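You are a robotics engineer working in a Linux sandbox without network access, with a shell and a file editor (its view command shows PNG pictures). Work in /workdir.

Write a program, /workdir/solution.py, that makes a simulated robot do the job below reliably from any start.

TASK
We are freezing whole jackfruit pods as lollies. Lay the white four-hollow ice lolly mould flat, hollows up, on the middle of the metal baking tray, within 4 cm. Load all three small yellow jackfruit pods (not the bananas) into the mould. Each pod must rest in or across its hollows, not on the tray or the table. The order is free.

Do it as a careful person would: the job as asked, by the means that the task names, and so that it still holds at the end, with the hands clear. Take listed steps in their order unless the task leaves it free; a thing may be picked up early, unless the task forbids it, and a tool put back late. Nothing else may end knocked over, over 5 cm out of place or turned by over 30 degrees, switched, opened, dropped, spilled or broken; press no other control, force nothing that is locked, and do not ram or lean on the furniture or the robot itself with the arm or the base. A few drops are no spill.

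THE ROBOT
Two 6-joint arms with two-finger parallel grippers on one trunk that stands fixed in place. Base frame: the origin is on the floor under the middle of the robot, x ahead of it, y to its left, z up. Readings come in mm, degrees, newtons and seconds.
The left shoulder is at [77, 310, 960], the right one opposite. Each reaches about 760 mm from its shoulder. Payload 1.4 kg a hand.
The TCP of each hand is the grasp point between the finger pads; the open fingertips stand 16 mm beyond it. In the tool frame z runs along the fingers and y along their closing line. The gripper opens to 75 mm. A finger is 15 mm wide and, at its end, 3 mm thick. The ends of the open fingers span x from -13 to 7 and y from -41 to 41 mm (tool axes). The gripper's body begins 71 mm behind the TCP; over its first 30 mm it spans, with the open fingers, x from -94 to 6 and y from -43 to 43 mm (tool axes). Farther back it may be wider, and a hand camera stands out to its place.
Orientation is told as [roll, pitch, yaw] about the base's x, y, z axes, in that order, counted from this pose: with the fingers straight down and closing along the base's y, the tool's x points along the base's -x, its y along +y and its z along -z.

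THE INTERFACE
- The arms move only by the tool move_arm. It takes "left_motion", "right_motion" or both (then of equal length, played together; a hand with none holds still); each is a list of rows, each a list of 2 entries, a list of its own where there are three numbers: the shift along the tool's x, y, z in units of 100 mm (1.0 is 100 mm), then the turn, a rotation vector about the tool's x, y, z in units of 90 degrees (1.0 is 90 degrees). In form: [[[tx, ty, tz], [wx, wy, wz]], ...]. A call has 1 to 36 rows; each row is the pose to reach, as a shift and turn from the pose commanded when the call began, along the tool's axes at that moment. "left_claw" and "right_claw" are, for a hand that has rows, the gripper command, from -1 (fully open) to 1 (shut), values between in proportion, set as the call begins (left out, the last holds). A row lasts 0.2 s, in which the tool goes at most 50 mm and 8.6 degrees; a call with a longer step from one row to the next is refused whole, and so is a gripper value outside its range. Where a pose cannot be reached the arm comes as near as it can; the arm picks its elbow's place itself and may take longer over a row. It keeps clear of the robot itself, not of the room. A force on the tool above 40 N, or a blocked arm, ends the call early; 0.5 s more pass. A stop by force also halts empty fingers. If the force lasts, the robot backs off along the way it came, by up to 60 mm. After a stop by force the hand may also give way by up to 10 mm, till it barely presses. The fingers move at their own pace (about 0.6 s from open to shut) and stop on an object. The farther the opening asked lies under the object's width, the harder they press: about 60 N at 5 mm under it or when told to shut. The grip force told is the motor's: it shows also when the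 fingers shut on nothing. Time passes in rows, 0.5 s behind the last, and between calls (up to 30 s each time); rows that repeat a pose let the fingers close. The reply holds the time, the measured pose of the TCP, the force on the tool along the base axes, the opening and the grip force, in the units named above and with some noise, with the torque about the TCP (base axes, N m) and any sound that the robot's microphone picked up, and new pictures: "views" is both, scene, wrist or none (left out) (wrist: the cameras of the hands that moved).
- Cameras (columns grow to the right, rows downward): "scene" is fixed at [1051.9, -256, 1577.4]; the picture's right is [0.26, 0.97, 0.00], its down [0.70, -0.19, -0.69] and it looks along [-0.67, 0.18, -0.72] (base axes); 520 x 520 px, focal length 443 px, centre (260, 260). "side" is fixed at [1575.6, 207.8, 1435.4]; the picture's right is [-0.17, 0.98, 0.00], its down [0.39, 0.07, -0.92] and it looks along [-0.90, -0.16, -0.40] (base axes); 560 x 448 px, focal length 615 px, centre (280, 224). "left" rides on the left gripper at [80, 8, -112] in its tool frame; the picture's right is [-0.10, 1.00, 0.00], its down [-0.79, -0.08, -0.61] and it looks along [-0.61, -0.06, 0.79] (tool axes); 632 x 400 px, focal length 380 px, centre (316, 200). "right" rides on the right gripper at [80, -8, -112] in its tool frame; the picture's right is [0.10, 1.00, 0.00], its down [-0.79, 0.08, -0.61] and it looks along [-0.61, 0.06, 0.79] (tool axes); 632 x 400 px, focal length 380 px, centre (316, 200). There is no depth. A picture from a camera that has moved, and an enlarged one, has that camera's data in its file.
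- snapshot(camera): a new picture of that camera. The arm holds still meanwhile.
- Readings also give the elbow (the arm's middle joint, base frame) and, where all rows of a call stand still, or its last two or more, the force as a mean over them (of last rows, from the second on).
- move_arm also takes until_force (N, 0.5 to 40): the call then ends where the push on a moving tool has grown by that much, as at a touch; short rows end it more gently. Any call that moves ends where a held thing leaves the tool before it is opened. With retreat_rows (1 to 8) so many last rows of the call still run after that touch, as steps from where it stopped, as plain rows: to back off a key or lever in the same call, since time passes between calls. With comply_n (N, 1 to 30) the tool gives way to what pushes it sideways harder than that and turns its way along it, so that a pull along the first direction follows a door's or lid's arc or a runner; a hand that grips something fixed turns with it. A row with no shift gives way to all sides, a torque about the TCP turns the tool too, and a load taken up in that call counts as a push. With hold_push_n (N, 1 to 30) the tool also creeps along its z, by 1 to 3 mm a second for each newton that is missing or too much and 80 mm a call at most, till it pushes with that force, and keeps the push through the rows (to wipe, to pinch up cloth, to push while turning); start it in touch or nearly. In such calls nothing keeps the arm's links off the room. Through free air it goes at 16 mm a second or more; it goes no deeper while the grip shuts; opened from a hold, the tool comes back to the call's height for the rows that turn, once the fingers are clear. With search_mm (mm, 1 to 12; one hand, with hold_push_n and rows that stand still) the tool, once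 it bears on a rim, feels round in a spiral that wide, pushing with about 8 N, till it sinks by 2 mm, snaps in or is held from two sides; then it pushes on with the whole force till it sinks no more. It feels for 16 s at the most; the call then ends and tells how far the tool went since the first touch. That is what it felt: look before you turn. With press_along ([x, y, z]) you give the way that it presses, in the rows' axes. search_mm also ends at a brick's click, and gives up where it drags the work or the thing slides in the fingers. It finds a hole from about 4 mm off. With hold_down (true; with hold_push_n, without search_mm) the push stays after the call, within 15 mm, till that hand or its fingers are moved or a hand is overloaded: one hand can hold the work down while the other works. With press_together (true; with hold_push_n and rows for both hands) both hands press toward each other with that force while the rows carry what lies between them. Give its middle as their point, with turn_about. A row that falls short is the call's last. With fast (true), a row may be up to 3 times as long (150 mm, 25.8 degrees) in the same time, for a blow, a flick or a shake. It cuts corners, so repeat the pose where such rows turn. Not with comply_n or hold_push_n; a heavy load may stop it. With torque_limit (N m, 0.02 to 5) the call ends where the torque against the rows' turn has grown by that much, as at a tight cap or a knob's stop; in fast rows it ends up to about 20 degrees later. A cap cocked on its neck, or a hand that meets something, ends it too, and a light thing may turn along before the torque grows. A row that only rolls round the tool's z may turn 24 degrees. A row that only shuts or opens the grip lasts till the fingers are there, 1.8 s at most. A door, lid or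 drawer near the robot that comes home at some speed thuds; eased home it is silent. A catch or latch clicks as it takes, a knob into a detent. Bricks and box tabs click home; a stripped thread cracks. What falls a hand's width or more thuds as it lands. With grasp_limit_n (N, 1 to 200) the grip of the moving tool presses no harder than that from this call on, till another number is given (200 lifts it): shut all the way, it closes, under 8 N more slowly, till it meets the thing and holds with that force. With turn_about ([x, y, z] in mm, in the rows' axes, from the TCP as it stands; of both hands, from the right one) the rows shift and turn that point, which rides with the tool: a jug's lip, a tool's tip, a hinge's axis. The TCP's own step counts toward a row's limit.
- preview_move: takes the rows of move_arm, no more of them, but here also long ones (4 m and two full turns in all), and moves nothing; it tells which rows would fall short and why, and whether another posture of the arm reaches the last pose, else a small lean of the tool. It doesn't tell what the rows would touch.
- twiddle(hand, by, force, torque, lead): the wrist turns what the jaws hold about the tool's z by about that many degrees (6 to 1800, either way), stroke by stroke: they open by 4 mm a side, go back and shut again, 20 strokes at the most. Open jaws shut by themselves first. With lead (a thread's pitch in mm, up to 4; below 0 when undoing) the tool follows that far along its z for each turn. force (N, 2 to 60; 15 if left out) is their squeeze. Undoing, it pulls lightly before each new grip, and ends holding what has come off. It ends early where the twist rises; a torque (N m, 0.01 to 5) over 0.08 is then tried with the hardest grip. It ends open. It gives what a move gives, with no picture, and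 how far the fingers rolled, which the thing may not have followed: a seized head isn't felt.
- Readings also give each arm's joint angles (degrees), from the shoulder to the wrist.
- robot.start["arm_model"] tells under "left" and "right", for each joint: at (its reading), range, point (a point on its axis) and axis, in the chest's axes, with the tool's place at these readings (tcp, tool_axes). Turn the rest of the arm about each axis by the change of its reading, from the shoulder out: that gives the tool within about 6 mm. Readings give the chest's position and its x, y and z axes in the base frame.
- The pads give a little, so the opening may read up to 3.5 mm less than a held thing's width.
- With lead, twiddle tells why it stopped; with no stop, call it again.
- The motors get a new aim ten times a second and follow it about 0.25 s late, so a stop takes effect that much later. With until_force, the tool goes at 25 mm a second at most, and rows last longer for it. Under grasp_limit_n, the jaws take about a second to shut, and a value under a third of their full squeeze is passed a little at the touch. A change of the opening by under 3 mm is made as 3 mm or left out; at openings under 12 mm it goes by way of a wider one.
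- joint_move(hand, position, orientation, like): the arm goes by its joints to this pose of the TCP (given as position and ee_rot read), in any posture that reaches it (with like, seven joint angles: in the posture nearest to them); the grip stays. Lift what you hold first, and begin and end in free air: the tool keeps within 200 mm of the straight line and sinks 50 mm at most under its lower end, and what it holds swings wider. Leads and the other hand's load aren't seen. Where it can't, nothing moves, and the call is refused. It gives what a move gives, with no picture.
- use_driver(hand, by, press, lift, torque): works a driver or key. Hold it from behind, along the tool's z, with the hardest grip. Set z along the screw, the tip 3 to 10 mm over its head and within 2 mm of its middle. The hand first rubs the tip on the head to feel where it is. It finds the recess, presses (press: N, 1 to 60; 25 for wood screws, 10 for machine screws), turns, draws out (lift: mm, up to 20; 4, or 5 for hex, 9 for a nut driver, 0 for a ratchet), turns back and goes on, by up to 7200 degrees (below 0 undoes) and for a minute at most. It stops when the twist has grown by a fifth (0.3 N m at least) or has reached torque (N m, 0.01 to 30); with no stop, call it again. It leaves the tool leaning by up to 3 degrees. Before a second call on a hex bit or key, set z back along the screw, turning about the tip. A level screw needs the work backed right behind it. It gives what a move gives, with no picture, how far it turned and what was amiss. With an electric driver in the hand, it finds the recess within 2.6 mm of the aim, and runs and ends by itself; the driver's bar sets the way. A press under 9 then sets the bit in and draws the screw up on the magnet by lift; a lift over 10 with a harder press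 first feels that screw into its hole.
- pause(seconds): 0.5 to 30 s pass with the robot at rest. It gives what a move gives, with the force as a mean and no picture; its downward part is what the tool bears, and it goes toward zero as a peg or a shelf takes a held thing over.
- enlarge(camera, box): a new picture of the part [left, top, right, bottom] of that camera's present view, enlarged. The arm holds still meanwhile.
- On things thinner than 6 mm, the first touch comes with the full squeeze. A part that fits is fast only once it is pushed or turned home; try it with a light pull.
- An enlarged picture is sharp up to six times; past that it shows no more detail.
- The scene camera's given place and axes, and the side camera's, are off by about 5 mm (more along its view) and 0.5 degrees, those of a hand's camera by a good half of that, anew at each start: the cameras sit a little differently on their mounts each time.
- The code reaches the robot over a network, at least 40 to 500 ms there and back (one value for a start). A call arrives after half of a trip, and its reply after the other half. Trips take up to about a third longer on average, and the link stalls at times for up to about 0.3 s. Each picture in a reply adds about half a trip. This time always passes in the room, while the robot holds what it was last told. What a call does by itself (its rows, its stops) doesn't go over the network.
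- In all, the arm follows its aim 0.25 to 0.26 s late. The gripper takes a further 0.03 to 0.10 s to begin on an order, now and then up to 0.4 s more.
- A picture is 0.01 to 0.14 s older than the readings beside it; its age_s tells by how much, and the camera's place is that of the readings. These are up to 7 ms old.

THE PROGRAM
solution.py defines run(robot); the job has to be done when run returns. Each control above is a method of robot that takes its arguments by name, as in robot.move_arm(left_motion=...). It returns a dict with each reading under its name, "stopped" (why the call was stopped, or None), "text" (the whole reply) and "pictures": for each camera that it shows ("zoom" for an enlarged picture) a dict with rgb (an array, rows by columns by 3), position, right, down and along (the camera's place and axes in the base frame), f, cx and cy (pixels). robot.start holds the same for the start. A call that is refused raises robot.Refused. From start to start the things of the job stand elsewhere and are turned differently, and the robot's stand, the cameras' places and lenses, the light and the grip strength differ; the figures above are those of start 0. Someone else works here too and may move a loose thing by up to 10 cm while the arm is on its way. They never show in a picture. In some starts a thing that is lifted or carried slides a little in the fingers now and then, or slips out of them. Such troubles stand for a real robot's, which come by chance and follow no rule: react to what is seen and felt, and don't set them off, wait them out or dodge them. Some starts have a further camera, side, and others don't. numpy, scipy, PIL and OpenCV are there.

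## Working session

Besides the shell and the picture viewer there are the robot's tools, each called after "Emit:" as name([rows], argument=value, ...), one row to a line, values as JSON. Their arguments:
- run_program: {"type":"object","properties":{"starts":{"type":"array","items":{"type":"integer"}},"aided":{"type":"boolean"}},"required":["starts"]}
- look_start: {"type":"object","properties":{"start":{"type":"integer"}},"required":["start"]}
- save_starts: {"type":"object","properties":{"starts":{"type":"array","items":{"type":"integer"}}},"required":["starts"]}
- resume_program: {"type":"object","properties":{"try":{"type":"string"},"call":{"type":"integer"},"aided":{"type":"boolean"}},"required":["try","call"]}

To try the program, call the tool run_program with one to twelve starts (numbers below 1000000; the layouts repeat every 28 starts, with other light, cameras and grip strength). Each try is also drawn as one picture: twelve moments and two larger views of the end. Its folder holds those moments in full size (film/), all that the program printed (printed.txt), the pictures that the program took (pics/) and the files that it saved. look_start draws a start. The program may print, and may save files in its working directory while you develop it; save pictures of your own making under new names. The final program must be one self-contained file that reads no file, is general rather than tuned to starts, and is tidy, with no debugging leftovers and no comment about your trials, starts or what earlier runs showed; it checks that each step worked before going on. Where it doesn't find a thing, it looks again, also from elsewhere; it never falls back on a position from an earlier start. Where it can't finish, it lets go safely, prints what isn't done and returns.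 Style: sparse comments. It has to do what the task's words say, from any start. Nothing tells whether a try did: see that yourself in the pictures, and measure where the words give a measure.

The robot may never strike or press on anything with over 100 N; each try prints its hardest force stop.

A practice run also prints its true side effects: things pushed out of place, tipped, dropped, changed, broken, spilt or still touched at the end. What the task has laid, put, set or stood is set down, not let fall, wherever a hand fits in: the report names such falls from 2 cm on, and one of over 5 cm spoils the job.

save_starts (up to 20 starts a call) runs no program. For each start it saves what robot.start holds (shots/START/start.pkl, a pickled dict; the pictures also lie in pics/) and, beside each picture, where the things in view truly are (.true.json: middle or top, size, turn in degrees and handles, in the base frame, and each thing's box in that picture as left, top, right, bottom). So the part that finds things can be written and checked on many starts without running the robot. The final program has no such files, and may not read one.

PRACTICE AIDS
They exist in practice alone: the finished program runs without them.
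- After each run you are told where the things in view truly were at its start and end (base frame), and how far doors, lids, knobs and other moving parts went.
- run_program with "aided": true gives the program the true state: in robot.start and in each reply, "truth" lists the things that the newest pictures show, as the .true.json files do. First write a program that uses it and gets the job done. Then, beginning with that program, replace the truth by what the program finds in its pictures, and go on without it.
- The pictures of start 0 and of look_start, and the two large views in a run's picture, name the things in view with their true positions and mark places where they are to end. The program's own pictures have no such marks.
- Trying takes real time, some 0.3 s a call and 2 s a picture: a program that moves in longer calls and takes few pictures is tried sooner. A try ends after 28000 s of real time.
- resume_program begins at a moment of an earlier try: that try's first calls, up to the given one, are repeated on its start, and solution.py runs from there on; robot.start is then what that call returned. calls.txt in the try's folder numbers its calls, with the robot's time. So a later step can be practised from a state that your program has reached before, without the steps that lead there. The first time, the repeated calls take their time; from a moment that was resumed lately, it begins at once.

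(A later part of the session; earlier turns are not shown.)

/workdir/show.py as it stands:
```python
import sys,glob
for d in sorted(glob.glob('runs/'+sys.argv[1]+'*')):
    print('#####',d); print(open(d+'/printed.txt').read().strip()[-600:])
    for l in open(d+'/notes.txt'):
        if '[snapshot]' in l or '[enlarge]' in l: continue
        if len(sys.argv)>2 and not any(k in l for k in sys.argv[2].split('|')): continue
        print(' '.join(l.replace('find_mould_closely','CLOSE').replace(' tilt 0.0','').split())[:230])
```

Emit:
run_program(starts=[0], aided=true)

```text
start 0: the program ran to its end; ended at 159 s after 105 calls; force stops 0; side effects: none; picture: runs/007_start0/film.png
truly, at the start (base frame, mm): ice lolly mould middle [551.0, 250.0, 813.0], turned -90.0 degrees; tray top [530.0, -100.0, 804.0], turned -90.0 degrees; jackfruit pod middle [439.0, -337.0, 810.0], turned 0.0 degrees; jackfruit pod middle [418.0, 161.0, 810.0], turned -90.0 degrees; jackfruit pod middle [459.0, -430.0, 811.0], turned 0.0 degrees; baking tray middle [530.0, -100.0, 809.0], turned -90.0 degrees; linen drawer middle [607.0, -295.0, 698.0], slid to 0.0 (shut 0.0, open 340.0); lolly stick middle [714.0, -385.0, 821.0], turned -87.0 degrees
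truly, at the end (base frame, mm): ice lolly mould middle [516.0, -89.0, 817.0], turned -90.0 degrees; tray top [530.0, -100.0, 804.0], turned -90.0 degrees; jackfruit pod middle [541.0, -118.0, 816.0], turned 4.0 degrees; jackfruit pod middle [533.0, 0.0, 815.0], turned -170.0 degrees; jackfruit pod middle [536.0, -182.0, 816.0], turned -8.0 degrees
truly, parts that move: linen drawer slides from 0 (shut) to 340 (open) mm: 0 at the start, 0 to 0 on the way, 0 at the end; cutlery drawer slides from 0 (shut) to 340 (open) mm: 0 at the start, 0 to 0 on the way, 0 at the end; dial turns from 0 (shut) to 355 (open) degrees: 0 at the start, 0 to 0 on the way, 0 at the end
Done: the mould lies on the tray with all three pods in it.
```

```bash
cd /workdir; python3 show.py 007
```

```text
##### runs/007_start0
Done: the mould lies on the tray with all three pods in it.
0 [start]
2 go right [ 270. -450. 980.] yaw -0.0 miss [-1. -0.1 10.4] open 75.0 lag 0.6
4 find_tray [522. -93.3 818. ] yaw 0.1 agree 0.62 seen 0.94 0.8s
6 find_tray [522. -99.8 818. ] yaw 0.1 agree 0.67 seen 1.00 0.2s
7 find_mould [562.1 249.3 826. ] yaw 0.2 agree 0.79 seen 1.00 0.8s
9 find_mould [562. 249.4 826. ] yaw 0.2 agree 0.81 seen 1.00 0.1s
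10 find_pods [408. 161.6 810.5] yaw 80.9; [ 430.9 -338.6 810.5] yaw 168.9; [ 450.7 -430. 810.5] yaw -169.2 0.1s
11 find_pods 0.0s
12 survey ===== off 350.3 loose 3 loaded []
13 next_step g left cost 43 grasp [538.1 310.2 827. ] yaw 0.2 tilt 33.0 release [510.2 -39. 831. ] yaw 0.1 tilt 33.0 False
15 go left [519.2 249.3 899.2] yaw 0.2 tilt 12.0 miss [-0.5 0.4 14. ] open 75.0 lag -3.0
17 CLOSE [574.2 247.2 828. ] yaw -0.4 tilt 2.1 agree 0.81 seen 0.85 0.5s
18 learn left [ 2. -0.2 -0.4 1.4]
19 find_pods 0.0s
21 go left [547.3 308.9 858.6] yaw 0.1 tilt 33.2 miss [-0.9 -0.3 7.2] open 48.0 lag 3.8
23 CLOSE [572.4 252.1 826.8] yaw 0.2 tilt 0.5 agree 0.77 seen 0.81 0.5s
24 learn left [ 2.3 -0.2 -0.3 1.7]
26 go left [548.3 312.9 858.8] yaw 0.1 tilt 33.2 miss [ 0.2 -1.5 6.2] open 48.0 lag 4.0
29 go left [548.3 312.9 826.8] yaw 0.1 tilt 33.2 miss [ 0.1 -0.6 1.8] open 48.0 lag -4.9
31 CLOSE [571.7 252.3 825. ] yaw -0.0 tilt 0.1 agree 0.71 seen 0.68 0.5s
33 grip left 17.8
35 go left [548.1 313. 862.4] yaw 0.1 tilt 33.3 miss [-7.7 -0.5 -2.7] open 17.8 lag 14.0
37 CLOSE [563.6 251.8 855.3] yaw 0.0 tilt 1.8 agree 0.74 seen 0.62 0.5s
39 go left [540.2 312.5 862.7] yaw 0.0 tilt 33.1 miss [1.8 1.1 3.2] open 17.8 lag 10.8
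41 go left [534.6 195.6 862.7] yaw 0.2 tilt 33.0 miss [-4.5 2.9 11. ] open 17.8 lag 3.1
43 go left [527.1 77.6 862.7] yaw 0.2 tilt 33.0 miss [-6.4 1.8 11.1] open 17.8 lag 3.0
45 go left [519.7 -40.4 862.7] yaw 0.1 tilt 33.1 miss [-3.9 4.6 11.3] open 17.8 lag 2.8
47 CLOSE [538.4 -97.4 869.5] yaw -0.5 tilt 1.0 agree 0.74 seen 0.63 0.5s
49 find_tray [515.3 -93.6 818. ] yaw 0.0 agree 0.51 seen 1.00 0.3s
50 find_mould [534.1 -90.8 869.5] yaw -0.1 agree 0.70 seen 1.00 0.1s
51 go left [508.3 -38.8 862.5] yaw 0.1 tilt 33.3 miss [ 7.5 3. 11.5] open 17.8 lag 2.8
53 CLOSE [538.6 -97.4 869.5] yaw -0.6 tilt 0.9 agree 0.73 seen 0.63 0.5s
59 go left [508.1 -38.9 832. ] yaw 0.2 tilt 33.2 miss [1.4 0.7 5. ] open 17.8 lag -22.9
61 open left 31.8 31.9
63 go left [509.1 -40.9 885. ] yaw 0.7 tilt 33.4 miss [-1.3 0.1 2.5] open 31.8 lag 11.6
64 lay_mould ok
66 go left [270. 450. 980.] yaw -0.0 miss [-0.4 -1.8 9.9] open 75.0 lag 1.7
68 find_tray [522. -93.3 818. ] yaw 0.1 agree 0.60 seen 0.94 0.9s
70 find_tray [522.1 -93.5 818. ] yaw 0.1 agree 0.57 seen 1.00 0.2s
71 find_mould [523.1 -86.6 826. ] yaw -0.3 agree 0.78 seen 1.00 0.9s
73 find_mould [526.1 -87.4 830. ] yaw -0.1 agree 0.84 seen 1.00 0.1s
74 find_pods [408.1 161.5 810.5] yaw 80.8; [ 430.9 -338.6 810.5] yaw 168.3; [ 450.6 -430. 810.5] yaw -169.5 0.1s
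75 find_pods 0.0s
76 survey ===== off 10.1 loose 3 loaded []
77 next_step g right cost 13 grasp [ 450.6 -430. 822. ] yaw 10.5 release [ 520.4 -178.6 844.8] yaw -0.1 tilt 9.0 True
79 go right [483.2 -87.3 903.2] yaw -0.1 tilt 12.0 miss [-1.1 -1.3 15.6] open 75.0 lag -4.6
81 CLOSE [528.5 -90.8 824.6] yaw 1.1 tilt 3.0 agree 0.81 seen 0.93 0.0s
82 learn right [-2.5 1.7 0.7 0.4]
83 find_pods 0.0s
85 go right [ 431.7 -439.1 891. ] yaw 10.5 miss [-0.2 1.9 13.2] open 75.0 lag -2.2
87 find_pods [ 435. -339.4 810.5] yaw 173.1; [ 454.5 -428.4 810.5] yaw -172.1 0.0s
89 go right [ 454.5 -428.4 856. ] yaw 7.9 miss [-2.3 -0.7 14.1] open 62.0 lag -3.2
91 find_pods [ 435.9 -339.7 810.5] yaw 173.0; [ 455.5 -428.5 810.5] yaw -172.2 0.0s
92 go right [ 455.5 -428.5 856. ] yaw 7.9 miss [-3.2 -0.7 14.1] open 62.0 lag -3.2
95 go right [ 455.5 -428.5 822. ] yaw 7.9 miss [-0.4 0.1 0.7] open 62.0 lag -5.0
97 find_pods [ 435.7 -339.8 810.5] yaw 174.5; [ 454.6 -428.1 810.5] yaw -171.5 0.0s
99 grip right 34.8
101 go right [ 455.5 -427.7 866.1] yaw 7.9 tilt 0.1 miss [-2.7 0.3 2.4] open 34.6 lag 8.4
103 go right [ 490. -305.1 866.1] yaw 4.0 tilt 5.5 miss [-3.6 0.6 6.1] open 34.6 lag 2.1
105 go right [ 527.3 -182.9 866.1] yaw 0.1 tilt 12.0 miss [-1.7 -0.5 11.8] open 34.6 lag -3.4
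106 go right [ 527.3 -182.9 869.1] yaw 0.1 tilt 12.0 miss [-1.7 -0.5 8.8] open 34.6 lag -3.4
108 CLOSE [532.8 -89.7 829. ] yaw 0.3 tilt 0.1 agree 0.77 seen 0.63 0.5s
109 learn right [-2.5 1.7 0.9 1. ]
110 go right [ 527. -181. 868.5] yaw 0.2 tilt 12.0 miss [-1.4 -2.4 10. ] open 34.6 lag -3.4
113 go right [ 527. -181. 844.5] yaw 0.2 tilt 12.0 miss [-0.4 -0.2 0.3] open 34.6 lag -5.5
115 open right 43.8 38.0
117 open right 26.8 26.0
119 go right [ 525.9 -181.1 885. ] yaw 0.4 tilt 11.8 miss [-2.4 -0. 0.7] open 26.0 lag 7.5
120 move_pod ok
122 go right [ 270. -450. 980.] yaw -0.0 miss [-0.3 0. 4.2] open 75.0 lag 3.2
124 find_tray [522. -93.4 818. ] yaw 0.1 agree 0.59 seen 0.94 0.9s
126 find_tray [522.1 -93.6 818. ] yaw 0.1 agree 0.55 seen 1.00 0.2s
127 find_mould [523.2 -86.5 826. ] yaw -0.3 agree 0.80 seen 1.00 0.9s
129 find_mould [526.1 -87.3 830. ] yaw -0.1 agree 0.83 seen 1.00 0.1s
130 find_pods [407.9 161.6 810.5] yaw 80.6; [ 431. -338.6 810.5] yaw 168.6; [ 523.6 -179.4 810.5] yaw -173.0 0.1s
131 find_pods [ 532.2 -180.6 824. ] yaw -174.9 0.0s
132 survey ===== off 10.2 loose 2 loaded [[6.0, -93.0]]
133 next_step g right cost 22 grasp [ 431. -338.6 822. ] yaw -11.4 release [ 519. -117.7 845.1] yaw -0.1 tilt 15.0 True
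135 go right [483.3 -87.3 903.2] yaw -0.1 tilt 12.0 miss [-1.6 -1.4 10.2] open 75.0 lag -4.1
137 CLOSE [533.7 -91.7 830.6] yaw -0.0 tilt 0.1 agree 0.79 seen 0.83 0.0s
138 learn right [-2.4 1.7 0.9 0.6]
139 find_pods [ 529.6 -185.6 824.2] yaw 164.8 0.0s
141 go right [ 412.4 -337.7 891. ] yaw -11.4 miss [ 3. -1.1 4.3] open 75.0 lag 1.7
143 find_pods [ 433.6 -337.8 810.5] yaw 170.5 0.0s
145 go right [ 433.6 -337.8 856. ] yaw -9.5 miss [-2.6 0.2 10.3] open 63.0 lag -4.3
147 find_pods [ 434.3 -337.7 810.5] yaw 170.3 0.0s
148 go right [ 434.3 -337.7 856. ] yaw -9.5 miss [-3.3 -0. 10.3] open 63.0 lag -4.3
151 go right [ 434.3 -337.7 822. ] yaw -9.5 miss [-1. -0.2 0.2] open 63.0 lag -5.2
153 find_pods [ 433.6 -337.8 810.5] yaw 171.4 0.0s
155 grip right 34.5
157 go right [ 431.6 -337.3 866.2] yaw -9.5 tilt 0.7 miss [-3.6 -0. -1.3] open 34.5 lag 7.1
159 go right [ 476.9 -229.7 866.2] yaw -4.8 tilt 8.1 miss [-0.8 -0.4 9.6] open 34.5 lag -2.6
161 go right [ 525.7 -122.1 866.2] yaw -0.0 tilt 18.0 miss [ 0.3 -2. 9.3] open 34.5 lag -2.3
162 go right [ 525.7 -122.1 869.4] yaw -0.0 tilt 18.0 miss [ 0.3 -2. 6.1] open 34.5 lag -2.3
164 CLOSE [533.5 -91. 830.4] yaw -0.1 tilt 0.2 agree 0.68 seen 0.81 0.5s
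165 learn right [-2.5 1.6 0.9 0.3]
166 go right [ 525.5 -121.3 869.4] yaw -0.1 tilt 18.0 miss [ 0.4 -2.7 5.8] open 34.5 lag -2.3
169 go right [ 525.5 -121.3 845.4] yaw -0.1 tilt 18.0 miss [ 0.3 -0.7 0.2] open 34.4 lag -6.0
171 open right 43.5 38.6
173 open right 26.5 26.7
176 go right [ 525.7 -120.9 885. ] yaw 0.0 tilt 18.1 miss [1.5 0.6 3.9] open 26.7 lag 7.7
177 move_pod ok
179 go right [ 270. -450. 980.] yaw -0.0 miss [-1. 1. 4.2] open 75.0 lag 3.3
181 find_tray [522. -93.5 818. ] yaw 0.1 agree 0.59 seen 0.94 1.3s
183 find_tray [522.1 -93.7 818. ] yaw 0.1 agree 0.57 seen 1.00 0.2s
184 find_mould [523.4 -86.7 826. ] yaw -0.2 agree 0.79 seen 1.00 1.1s
186 find_mould [526.4 -87.5 830. ] yaw -0.1 agree 0.84 seen 1.00 0.2s
187 find_pods [408. 161.6 810.5] yaw 80.2; [ 523.9 -180.1 810.5] yaw -173.5; [ 527. -117.4 810.5] yaw -177.2 0.1s
188 find_pods [ 532.2 -181.1 824. ] yaw -175.5; [ 535.8 -120.2 824. ] yaw -178.9 0.0s
189 survey ===== off 9.9 loose 1 loaded [[6.0, -94.0], [9.0, -33.0]]
190 next_step g left cost 38 grasp [407.7 159.9 822.6] yaw 80.2 tilt 6.0 release [517. 3.7 845.3] yaw -0.1 tilt 24.0 True
192 go left [457.5 -87.4 885. ] yaw -0.1 tilt 36.0 miss [ 1.6 -1.7 12.7] open 75.0 lag -6.8
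194 CLOSE [533.8 -98.3 836.5] yaw 0.0 tilt 1.2 agree 0.78 seen 0.92 0.6s
195 learn left [ 3.3 0. 0.3 -0.2]
196 find_pods [ 528.5 -191.6 825.2] yaw -138.1; [ 529.4 -128.8 825.2] yaw -139.7 0.0s
198 go left [410.5 124.9 891. ] yaw 80.2 miss [ 2.1 -1.2 3.2] open 75.0 lag 2.8
200 find_pods [414.3 155. 810.5] yaw 79.0 0.0s
202 go left [413.8 152.6 856.8] yaw 79.0 tilt 9.0 miss [ 1.2 -2.8 12.7] open 62.0 lag -6.8
204 find_pods [414.7 156.7 810.5] yaw 79.3 0.0s
205 go left [414.2 154.3 856.8] yaw 79.0 tilt 9.0 miss [ 0.8 -4.5 12.7] open 62.0 lag -6.8
208 go left [414.2 154.3 822.8] yaw 79.0 tilt 9.0 miss [-0.5 -0.4 0.2] open 62.0 lag -4.4
210 find_pods [414.5 155.5 810.5] yaw 80.2 0.0s
212 grip left 32.5
214 go left [413.3 155.7 867.2] yaw 78.7 tilt 9.4 miss [-2.4 0.8 0.5] open 32.5 lag 5.9
216 go left [467.5 75. 867.2] yaw 39.0 tilt 18.2 miss [-1.4 1.8 8.2] open 32.5 lag -2.2
218 go left [524.1 -6.6 867.2] yaw -0.6 tilt 27.0 miss [-0. 2.4 8.9] open 32.5 lag -3.0
219 go left [524.1 -6.6 869.9] yaw -0.6 tilt 27.0 miss [-0. 2.4 6.1] open 32.5 lag -3.0
221 CLOSE [533. -95.7 830.2] yaw -1.0 tilt 0.7 agree 0.78 seen 0.60 0.6s
222 learn left [ 3.1 -0.4 0.4 -0.6]
223 go left [524.5 -4.2 869.1] yaw -0.9 tilt 27.4 miss [-0.4 -0.1 7.2] open 32.5 lag -3.0
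228 go left [524.5 -4.2 845.1] yaw -0.9 tilt 27.4 miss [ 0.4 -0.5 -0.2] open 32.5 lag -5.6
230 open left 41.5 38.4
232 open left 24.5 23.4
234 go left [523.9 -5. 885. ] yaw -1.3 tilt 27.5 miss [-1.9 1.6 -2.7] open 23.4 lag 8.9
235 move_pod ok
237 go left [270. 450. 980.] yaw -0.0 miss [-1.2 -0.8 8.2] open 75.0 lag 0.7
239 find_tray [522.1 -93.7 818. ] yaw 0.0 agree 0.58 seen 0.94 1.1s
241 find_tray [522.2 -93.9 818. ] yaw 0.1 agree 0.57 seen 1.00 0.2s
242 find_mould [523.5 -88. 826. ] yaw -0.4 agree 0.80 seen 1.00 1.0s
244 find_mould [526.5 -88.7 830. ] yaw -0.2 agree 0.84 seen 1.00 0.1s
245 find_pods [522.9 5.3 810.5] yaw -178.1; [ 524. -181. 810.5] yaw -175.0; [ 527.1 -118.5 810.5] yaw -177.7 0.1s
246 find_pods [5.338e+02 5.000e-01 8.240e+02] yaw -178.0; [ 532.5 -182.3 824. ] yaw -175.2; [ 535.8 -121.5 824. ] yaw -179.5 0.0s
247 survey ===== off 9.3 loose 0 loaded [[7.0, 89.0], [6.0, -94.0], [9.0, -33.0]]
248 next_step None
```

View /workdir/runs/007_start0/film.png

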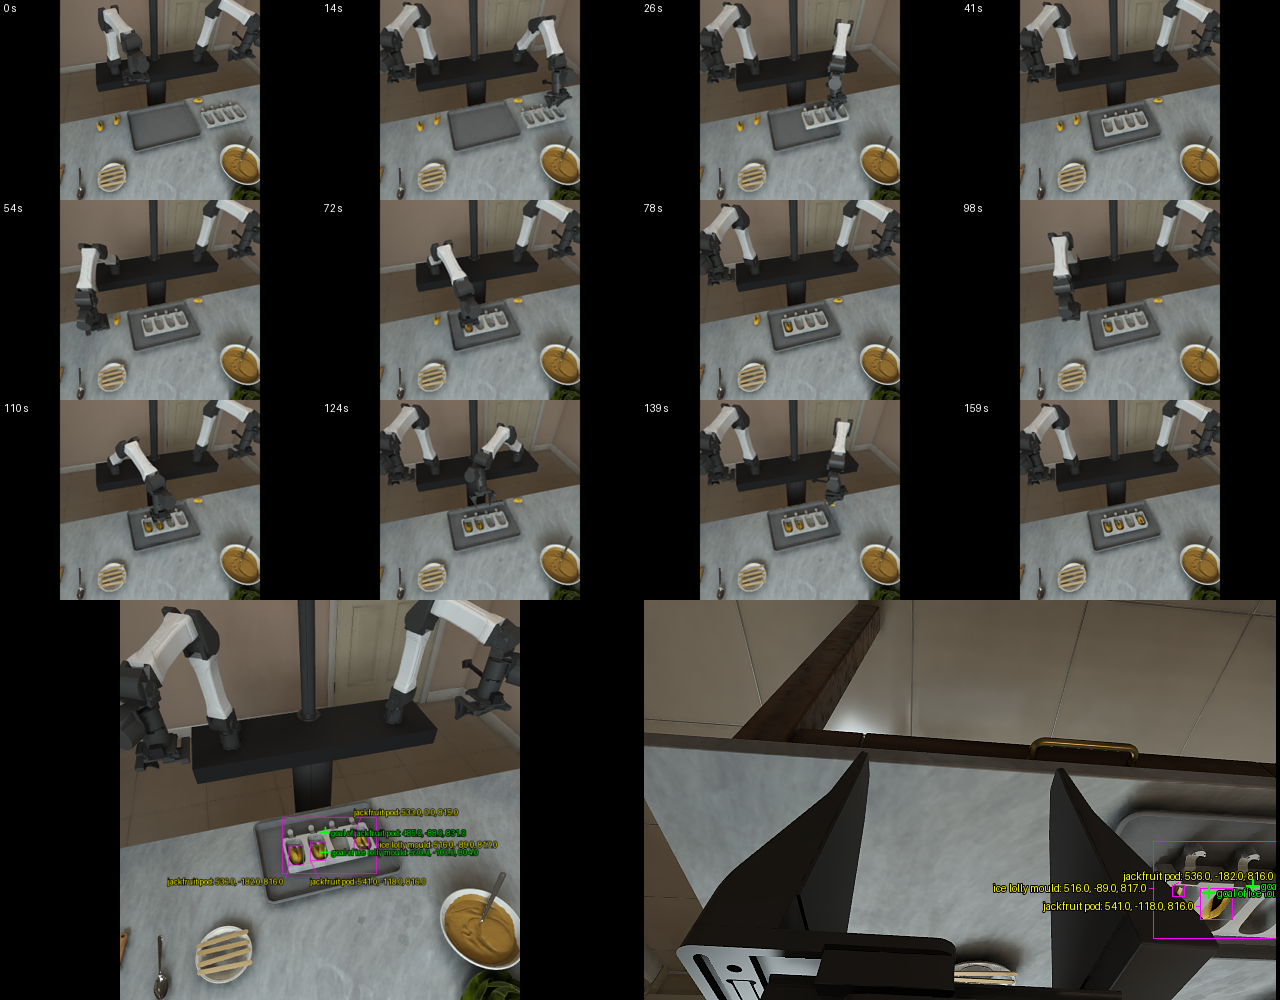

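```bash
cd /workdir; wc -l src/*; cat src/a_head.py src/b_view.py src/c_find.py
```

```text
  108 src/a_head.py
  197 src/b_view.py
   69 src/c_find.py
  213 src/d_arm.py
  179 src/e_plan.py
  280 src/f_job.py
 1046 total
"""Lay the lolly mould on the middle of the baking tray and load three jackfruit pods into it.

Lengths are in mm, angles in degrees. The fixed cameras find things roughly; every grasp and
every release is aimed with the camera of the hand that makes it.
"""
from dataclasses import dataclass, field, replace
from itertools import product

import cv2
import numpy as np
from scipy.interpolate import splev, splprep
from scipy.ndimage import gaussian_filter1d, map_coordinates
from scipy.optimize import least_squares
from scipy.spatial.transform import Rotation

HANDS = ("left", "right")
TABLE_Z = 800.0
WORK_MIDDLE, WORK_HALF = np.array([560.0, 0.0]), np.array([290.0, 680.0])
UP = np.array([0.0, 0.0, 1.0])
FINGERS_DOWN = np.diag([-1.0, 1.0, -1.0])

TRAY_HALF = np.array([130.0, 180.0])
TRAY_FLOOR_HALF = np.array([112.5, 162.5])
TRAY_RIM, TRAY_FLOOR = 18.0, 4.0

# Mould frame: origin in the middle of the top face, x along the hollows, away from the stick tabs.
MOULD_HALF = np.array([49.0, 120.3])
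MOULD_HEIGHT, MOULD_TABS, HOLLOW_PITCH = 26.0, 36.0, 60.8
MOULD_MIDDLE = np.array([-MOULD_TABS / 3, 0.0, 0.0])
HOLLOW_Y = (np.arange(4) - 1.5) * HOLLOW_PITCH
WALL_Y = np.array([-117.0, -HOLLOW_PITCH, 0.0, HOLLOW_PITCH, 117.0])
HOLLOW_SIDE = [(45.0, 0), (44.6, 3.9), (43.8, 7.9), (42.1, 12.1), (38.5, 16), (32.4, 19.1), (24.5, 20.7),
               (16.4, 21.5), (8.8, 22), (1.3, 22.4), (-6.5, 22.8), (-15, 23), (-24.4, 22.9), (-32.9, 21),
               (-38.5, 17.2), (-41.2, 12.6), (-41.8, 8), (-42, 3.9), (-42, 0)]

POD_HALF = np.array([28.5, 19.0, 10.5])

# A finger's outline as its camera sees it: tool x, distance out from the pad, tool z.
FINGER = np.array([(-50, 1.9, -34.7), (-7.3, 0.1, 14.9), (6.5, 0.1, 16), (6.5, 2.7, 16), (6.3, 7.6, -10.7),
                   (6.7, 24.6, -52)])
TIP = np.array([0.0, 0.0, 16.0])
CAMERA = np.array([80.0, 0.0, -112.0])
FULL_OPENING = 75.0

PARKED = np.array([270.0, 450.0, 980.0])
CLEAR_Z = TABLE_Z + 85
LEANS = range(0, 52, 3)

PODS = 3
CENTRED = 24.0  # how far from the tray's middle the mould may be measured
MOULD_GRIP, POD_GRIP = 40.0, 4.0  # newtons
POD_TIPS = 6.0  # how far over a pod's underside the fingertips hold it
MOST_STEPS = 20


# ---------------------------------------------------------------- geometry

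def turn(axis, degrees):
    return Rotation.from_euler(axis, degrees, degrees=True).as_matrix()


def rotvec(R):
    return Rotation.from_matrix(R).as_rotvec(degrees=True)


def from_rotvec(w):
    return Rotation.from_rotvec(w, degrees=True).as_matrix()


def wrap(angle, period=360.0):
    return (angle + period / 2) % period - period / 2


def tool_axes(yaw, lean):
    """Fingers down, turned by yaw, their tips leaning forward; the closing line stays level."""
    return turn("z", yaw) @ turn("y", -lean) @ FINGERS_DOWN


@dataclass(eq=False)
class Pose:
    p: np.ndarray
    R: np.ndarray = field(default_factory=lambda: np.eye(3))

    @staticmethod
    def flat(x, y, z, yaw):
        return Pose(np.array([x, y, z], float), turn("z", yaw))

    def __call__(self, points):
        return np.asarray(points, float) @ self.R.T + self.p

    def __matmul__(self, other):
        return Pose(self(other.p), self.R @ other.R)

    def inverse(self):
        return Pose(-self.R.T @ self.p, self.R.T)

    def shifted(self, by):
        return Pose(self.p + by, self.R)

    @property
    def yaw(self):
        return float(np.degrees(np.arctan2(-self.R[0, 1], self.R[1, 1])))

    @property
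    def tilt(self):
        return float(np.degrees(np.arccos(min(1.0, abs(self.R[2, 2])))))


# ---------------------------------------------------------------- pictures

@dataclass
class View:
    """A picture with its camera (x right, y down, z along) and the pixels that show the room."""
    rgb: np.ndarray
    camera: Pose
    f: float
    centre: np.ndarray
    clear: np.ndarray

    @staticmethod
    def of(picture):
        axes = np.array([picture[k] for k in ("right", "down", "along")], float).T
        camera = Pose(np.array(picture["position"], float), Rotation.from_matrix(axes).as_matrix())
        rgb = np.ascontiguousarray(picture["rgb"], np.uint8)
        return View(rgb, camera, float(picture["f"]), np.array([picture["cx"], picture["cy"]], float),
                    np.ones(rgb.shape[:2], np.uint8))

    def project(self, points):
        q = (np.asarray(points, float) - self.camera.p) @ self.camera.R
        return self.centre + self.f * q[..., :2] / np.maximum(q[..., 2:], 1e-3)

    def on_plane(self, pixels, z):
        q = (np.asarray(pixels, float) - self.centre) / self.f
        ray = np.concatenate([q, np.ones_like(q[..., :1])], -1) @ self.camera.R.T
        return self.camera.p + ray * (z - self.camera.p[2]) / np.minimum(ray[..., 2:], -1e-3)

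    def shows(self, pixels):
        return map_coordinates(self.clear, [pixels[..., 1] - 0.5, pixels[..., 0] - 0.5], order=0) > 0

    def from_above(self, image, x, y, z):
        """The image laid on the grid x by y at height z, and where the grid is in view."""
        uv = self.project(np.stack(np.broadcast_arrays(x[:, None], y, z), -1)).clip(-9, 9999).astype(np.float32)
        top = cv2.remap(image, uv[..., 0] - 0.5, uv[..., 1] - 0.5, cv2.INTER_LINEAR, borderMode=cv2.BORDER_REPLICATE)
        return top, self.shows(uv).astype(np.uint8)

    def grey(self):
        return self.rgb.astype(np.float32).mean(2)

    def balanced(self):
        """The colours, scaled so that the worktop comes out as (1, 1, 1)."""
        rgb = cv2.GaussianBlur(self.rgb.astype(np.float32), (0, 0), 0.8) + 1
        sample = rgb[::4, ::4][self.clear[::4, ::4] > 0]
        sample = sample[sample.mean(1) >= np.median(sample.mean(1))]
        blueness = sample[:, 2] / sample[:, 0]
        return rgb / np.median(sample[blueness >= np.percentile(blueness, 60)], axis=0)

    def greys_only(self):
        """The view without the floor, the black robot and coloured things."""
        rgb = self.balanced()
        other = (rgb[..., 0] > 1.25 * rgb[..., 2] + 0.02) | (rgb.mean(2) < 0.3)
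        other = cv2.morphologyEx(other.astype(np.uint8), cv2.MORPH_OPEN, np.ones((3, 3)))
        return replace(self, clear=self.clear & (1 - cv2.dilate(other, np.ones((5, 5)))))


@dataclass
class Edges:
    """Points on a thing's edges with tangents; if sided, the brighter side lies to the tangent's right."""
    points: np.ndarray
    tangents: np.ndarray
    sided: bool

    @staticmethod
    def along(lines, step, sided=True):
        points, tangents = [], []
        for line in lines:
            line = np.asarray(line, float)
            line = np.pad(line, ((0, 0), (0, 3 - line.shape[1])))
            run = np.r_[0, np.cumsum(np.linalg.norm(np.diff(line, axis=0), axis=1))]
            n = max(1, round(run[-1] / step))
            at = (np.arange(n) + 0.5) * run[-1] / n
            k = np.searchsorted(run, at) - 1
            tangent = (line[k + 1] - line[k]) / (run[k + 1] - run[k])[:, None]
            points.append(line[k] + tangent * (at - run[k])[:, None])
            tangents.append(tangent)
        return Edges(np.vstack(points), np.vstack(tangents), sided)


def mould_edges():
    side = np.array(HOLLOW_SIDE, float)
    spline, _ = splprep(np.r_[side, side[-2::-1] * [1, -1]].T, s=0, per=True)
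    hollow = np.array(splev(np.linspace(0, 1, 200), spline)).T
    a, b = MOULD_HALF
    lines = [hollow + [0, y] for y in HOLLOW_Y]
    lines += [[(a, b - 9), (a, 9 - b)], [(a - 9, -b), (9 - a, -b)], [(9 - a, b), (a - 9, b)]]
    lines += [[(-a, y + 12), (-a, y + HOLLOW_PITCH - 12)] for y in HOLLOW_Y[:3]]
    return Edges.along(lines, 3.0)


def rounded_box(half, radius, z):
    outline = []
    for k, signs in enumerate([(1, 1), (-1, 1), (-1, -1), (1, -1)]):
        t = np.radians(90 * k + np.linspace(0, 90, 10))
        corner = (half - radius) * signs + radius * np.c_[np.cos(t), np.sin(t)]
        outline += [(x, y, z) for x, y in corner]
    return outline + outline[:1]


def tray_edges(eye=None):
    """The rim's two edges and, given the eye's place in the tray's frame, the floor's where it shows."""
    inner = TRAY_HALF - 6.5
    rim = Edges.along([rounded_box(TRAY_HALF, 20, -1.5), rounded_box(inner, 14, 0)], 4.0, sided=False)
    if eye is None:
        return rim
    floor = Edges.along([rounded_box(TRAY_FLOOR_HALF, 8, TRAY_FLOOR - TRAY_RIM)], 4.0)
    ray = eye - floor.points
    shown = (abs(floor.points - ray * floor.points[:, 2:] / ray[:, 2:])[:, :2] < inner - 5).all(1)
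    return Edges(np.r_[rim.points, floor.points[shown]], np.r_[rim.tangents, floor.tangents[shown]], False)


def finger_edges(opening):
    one = FINGER + [0, opening / 2, 0]
    return Edges.along([one[::-1], one * [1, -1, 1]], 0.8)


MOULD_EDGES = mould_edges()


@dataclass
class Fit:
    pose: Pose
    agree: float  # share of the visible edge points that lie on an edge of the picture
    seen: float  # share of the edge points that are visible

    @property
    def score(self):
        return self.agree * np.sqrt(self.seen)


def fit_edges(view, edges, pose, spread, pivot=None, reach=8.0):
    """Move pose till the edges lie on the picture's; spread is its doubt in x, y, z and turns about pivot."""
    grey = cv2.GaussianBlur(view.grey(), (0, 0), 0.6)
    prior = np.diag(np.asarray(spread, float) ** -2.0)
    pivot = pose.p if pivot is None else pivot
    moved = np.zeros(6)
    for span in np.maximum(reach * np.array([1, 0.7, 0.5, 0.3, 0.2, 0.1]), 2.5):
        X = pose(edges.points)
        uv = view.project(X)
        t = view.project(X + 0.1 * edges.tangents @ pose.R.T) - uv
        normal = np.c_[-t[:, 1], t[:, 0]] / (np.linalg.norm(t, axis=1, keepdims=True) + 1e-9)
        s = 0.5 * np.arange(-int(2 * span) - 4, int(2 * span) + 5)
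        probes = uv[:, None] + s[:, None] * normal[:, None]
        profile = map_coordinates(grey, [probes[..., 1] - 0.5, probes[..., 0] - 0.5], order=1, mode="nearest")
        shown = view.shows(probes)
        rise = 2 * gaussian_filter1d(profile, 1.2, order=1) / (profile.mean(1, keepdims=True) + 20) * shown
        rise = rise if edges.sided else abs(rise)
        k = np.argmax((rise * np.exp(-0.5 * (s / span) ** 2))[:, 2:-2], 1) + 2
        before, peak, after = (rise[np.arange(len(k)), k + d] for d in (-1, 0, 1))
        offset = s[k] + 0.5 * np.clip(0.5 * (before - after) / np.minimum(before - 2 * peak + after, -1e-6), -1, 1)
        visible = shown[:, len(s) // 2]
        found = visible & (peak > 0.012) & (peak >= before) & (peak >= after)
        motions = list(np.eye(3)) + [np.cross(np.radians(axis), X - pivot - moved[:3]) for axis in np.eye(3)]
        J = np.stack([((view.project(X + 0.01 * m) - uv) * normal).sum(1) * 100 for m in motions], 1)
        step = np.zeros(6)
        for scale in np.maximum(span * np.array([1, 0.6, 0.4, 0.3]), 0.8):
            weight = 0.1 * found * np.minimum(peak / 0.04, 1) / (1 + ((offset - J @ step) / scale) ** 2) ** 2
            step = np.linalg.solve(J.T @ (weight[:, None] * J) + prior, J.T @ (weight * offset) - prior @ moved)
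        R, about = from_rotvec(step[3:]), pivot + moved[:3]
        pose = Pose(R @ (pose.p - about) + about + step[:3], R @ pose.R)
        moved += step
    agree = (found * np.exp(-0.5 * (offset - J @ step) ** 2)).sum() / max(visible.sum(), 1)
    return Fit(pose, float(agree), float(visible.mean()))


def search_edges(view, edges, z, centre, half, yaws, cell=3.0, keep=5):
    """Likeliest flat poses of a thing whose edges lie at height z, within half (x, y) of centre."""
    def directions(g):
        return g if edges.sided else np.stack([g[..., 0] ** 2 - g[..., 1] ** 2, 2 * g[..., 0] * g[..., 1]], -1)

    r = int(np.linalg.norm(edges.points, axis=1).max() / cell) + 2
    n = (np.asarray(half) * np.ones(2) / cell).astype(int)
    x, y = (centre[i] + cell / 2 * np.arange(-2 * (n[i] + r), 2 * (n[i] + r) + 1) for i in (0, 1))
    top, shown = view.from_above(view.grey(), x, y, z)
    top = cv2.GaussianBlur(np.log(top + 20), (0, 0), 2.0)[::2, ::2]
    shown = cv2.erode(shown[::2, ::2], np.ones((3, 3)))
    slope = np.dstack(np.gradient(top)) * shown[..., None]
    slope = directions(slope / np.sqrt((slope ** 2).sum(2, keepdims=True) + 0.02 ** 2)).astype(np.float32)
    peaks = []
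    for yaw in yaws:
        R = turn("z", yaw)
        at = np.rint((edges.points @ R.T)[:, :2] / cell).astype(int) + r
        template = np.zeros((2 * r + 1, 2 * r + 1, 2), np.float32)
        np.add.at(template, tuple(at.T), directions(np.cross(edges.tangents @ R.T, UP)[:, :2]))
        match = cv2.matchTemplate(slope, template, cv2.TM_CCORR)
        tops = np.argwhere(match == cv2.dilate(match, np.ones((9, 9))))
        for i, j in tops[np.argsort(-match[tuple(tops.T)])[:3]]:
            peaks.append((match[i, j], centre[0] + cell * (i - n[0]), centre[1] + cell * (j - n[1]), yaw))
    best = []
    for _, px, py, yaw in sorted(peaks, reverse=True):
        if all(np.hypot(px - q.p[0], py - q.p[1]) > 15 or abs(wrap(yaw - q.yaw)) > 12 for q in best):
            best.append(Pose.flat(px, py, z, yaw))
            if len(best) == keep:
                break
    return best


# ---------------------------------------------------------------- finding things

def yellowness(view):
    red, green, blue = np.moveaxis(view.balanced(), 2, 0)
    return (green - blue) / (red + 0.05) * (red > 0.25) * (green < 0.97 * red) * (green > 0.6 * red)


def find_pods(view, z, centre, half, whole=True):
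    """Poses (x along the length) of yellow things of a pod's size, as ellipsoids with their middles at height z."""
    x, y = (np.arange(c - h, c + h) for c, h in zip(centre, half * np.ones(2)))
    yellow, shown = view.from_above(yellowness(view), x, y, z)
    yellow *= shown
    border = cv2.erode(shown, np.ones((5, 5)), borderValue=0) == 0
    strong = cv2.morphologyEx((yellow > 0.3).astype(np.uint8), cv2.MORPH_CLOSE, np.ones((7, 7)))
    _, labels, boxes, _ = cv2.connectedComponentsWithStats(strong)
    pods = []
    for k in np.flatnonzero((boxes[:, 4] > 250) & (boxes[:, 4] < 4000)):
        blob = labels == k
        if np.percentile(yellow[blob], 75) < 0.38 or whole and border[blob].any():
            continue
        pale = blob.astype(np.uint8)
        for _ in range(6):
            pale = cv2.dilate(pale, np.ones((3, 3))) & ((yellow > 0.2) | blob)
        m = cv2.moments(cv2.convexHull(np.argwhere(pale).astype(np.int32)))
        middle = np.array([x[0] + m["m10"] / m["m00"], y[0] + m["m01"] / m["m00"], z])
        slant = (middle - view.camera.p)[:2] / (view.camera.p[2] - z)
        shape = 4 * np.array([[m["mu20"], m["mu11"]], [m["mu11"], m["mu02"]]]) / m["m00"]
        squares, axes = np.linalg.eigh(shape - POD_HALF[2] ** 2 * np.outer(slant, slant))
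        size = np.sqrt(np.maximum(squares[::-1], 1))
        if 15 < size[0] < 42 and 7 < size[1] < 27 and np.linalg.norm(slant) < 3:
            pods.append(Pose.flat(*middle, np.degrees(np.arctan2(axes[1, 1], axes[0, 1]))))
    return pods


def best(fits):
    return max(fits, key=lambda fit: fit.score)


def at_height(view, pose, z):
    """The pose laid flat and moved along its line of sight to height z."""
    return Pose.flat(*view.on_plane(view.project(pose.p), z), pose.yaw)


def find_tray(view, centre, half, yaws, cell):
    z = TABLE_Z + TRAY_RIM
    fit = best(fit_edges(view, tray_edges(pose.inverse()(view.camera.p)), pose, (8, 8, 8, 0.5, 0.5, 3),
                         reach=np.clip(7 * view.f / np.linalg.norm(pose.p - view.camera.p), 3, 10))
               for pose in search_edges(view, tray_edges(), z, centre, half, yaws, cell, 6))
    return replace(fit, pose=at_height(view, fit.pose, z))


def find_mould(view, z, centre, half, yaws, cell):
    fit = best(fit_edges(view, MOULD_EDGES, pose, (8, 8, 8, 1, 1, 3),
                         reach=np.clip(7 * view.f / np.linalg.norm(pose.p - view.camera.p), 4, 10))
               for pose in search_edges(view, MOULD_EDGES, z, centre, half, yaws, cell, 6))
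    return replace(fit, pose=at_height(view, fit.pose, z))


def find_mould_closely(view, guess, pivot):
    """The mould's full pose in a hand's picture."""
    def refine(pose):
        return fit_edges(view, MOULD_EDGES, pose, (6, 6, 6, 4, 4, 4), pivot, 14)

    view = replace(view, clear=view.clear & (1 - cv2.dilate((yellowness(view) > 0.3).astype(np.uint8), np.ones((9, 9)))))
    fit = refine(guess)
    if fit.agree < 0.78:
        fit = best([fit] + [refine(pose) for pose in search_edges(view, MOULD_EDGES, guess.p[2], guess.p, 130,
                                                                  guess.yaw + np.arange(0, 360, 4), 2.0, 8)])
    return best([fit, refine(fit.pose)])
```

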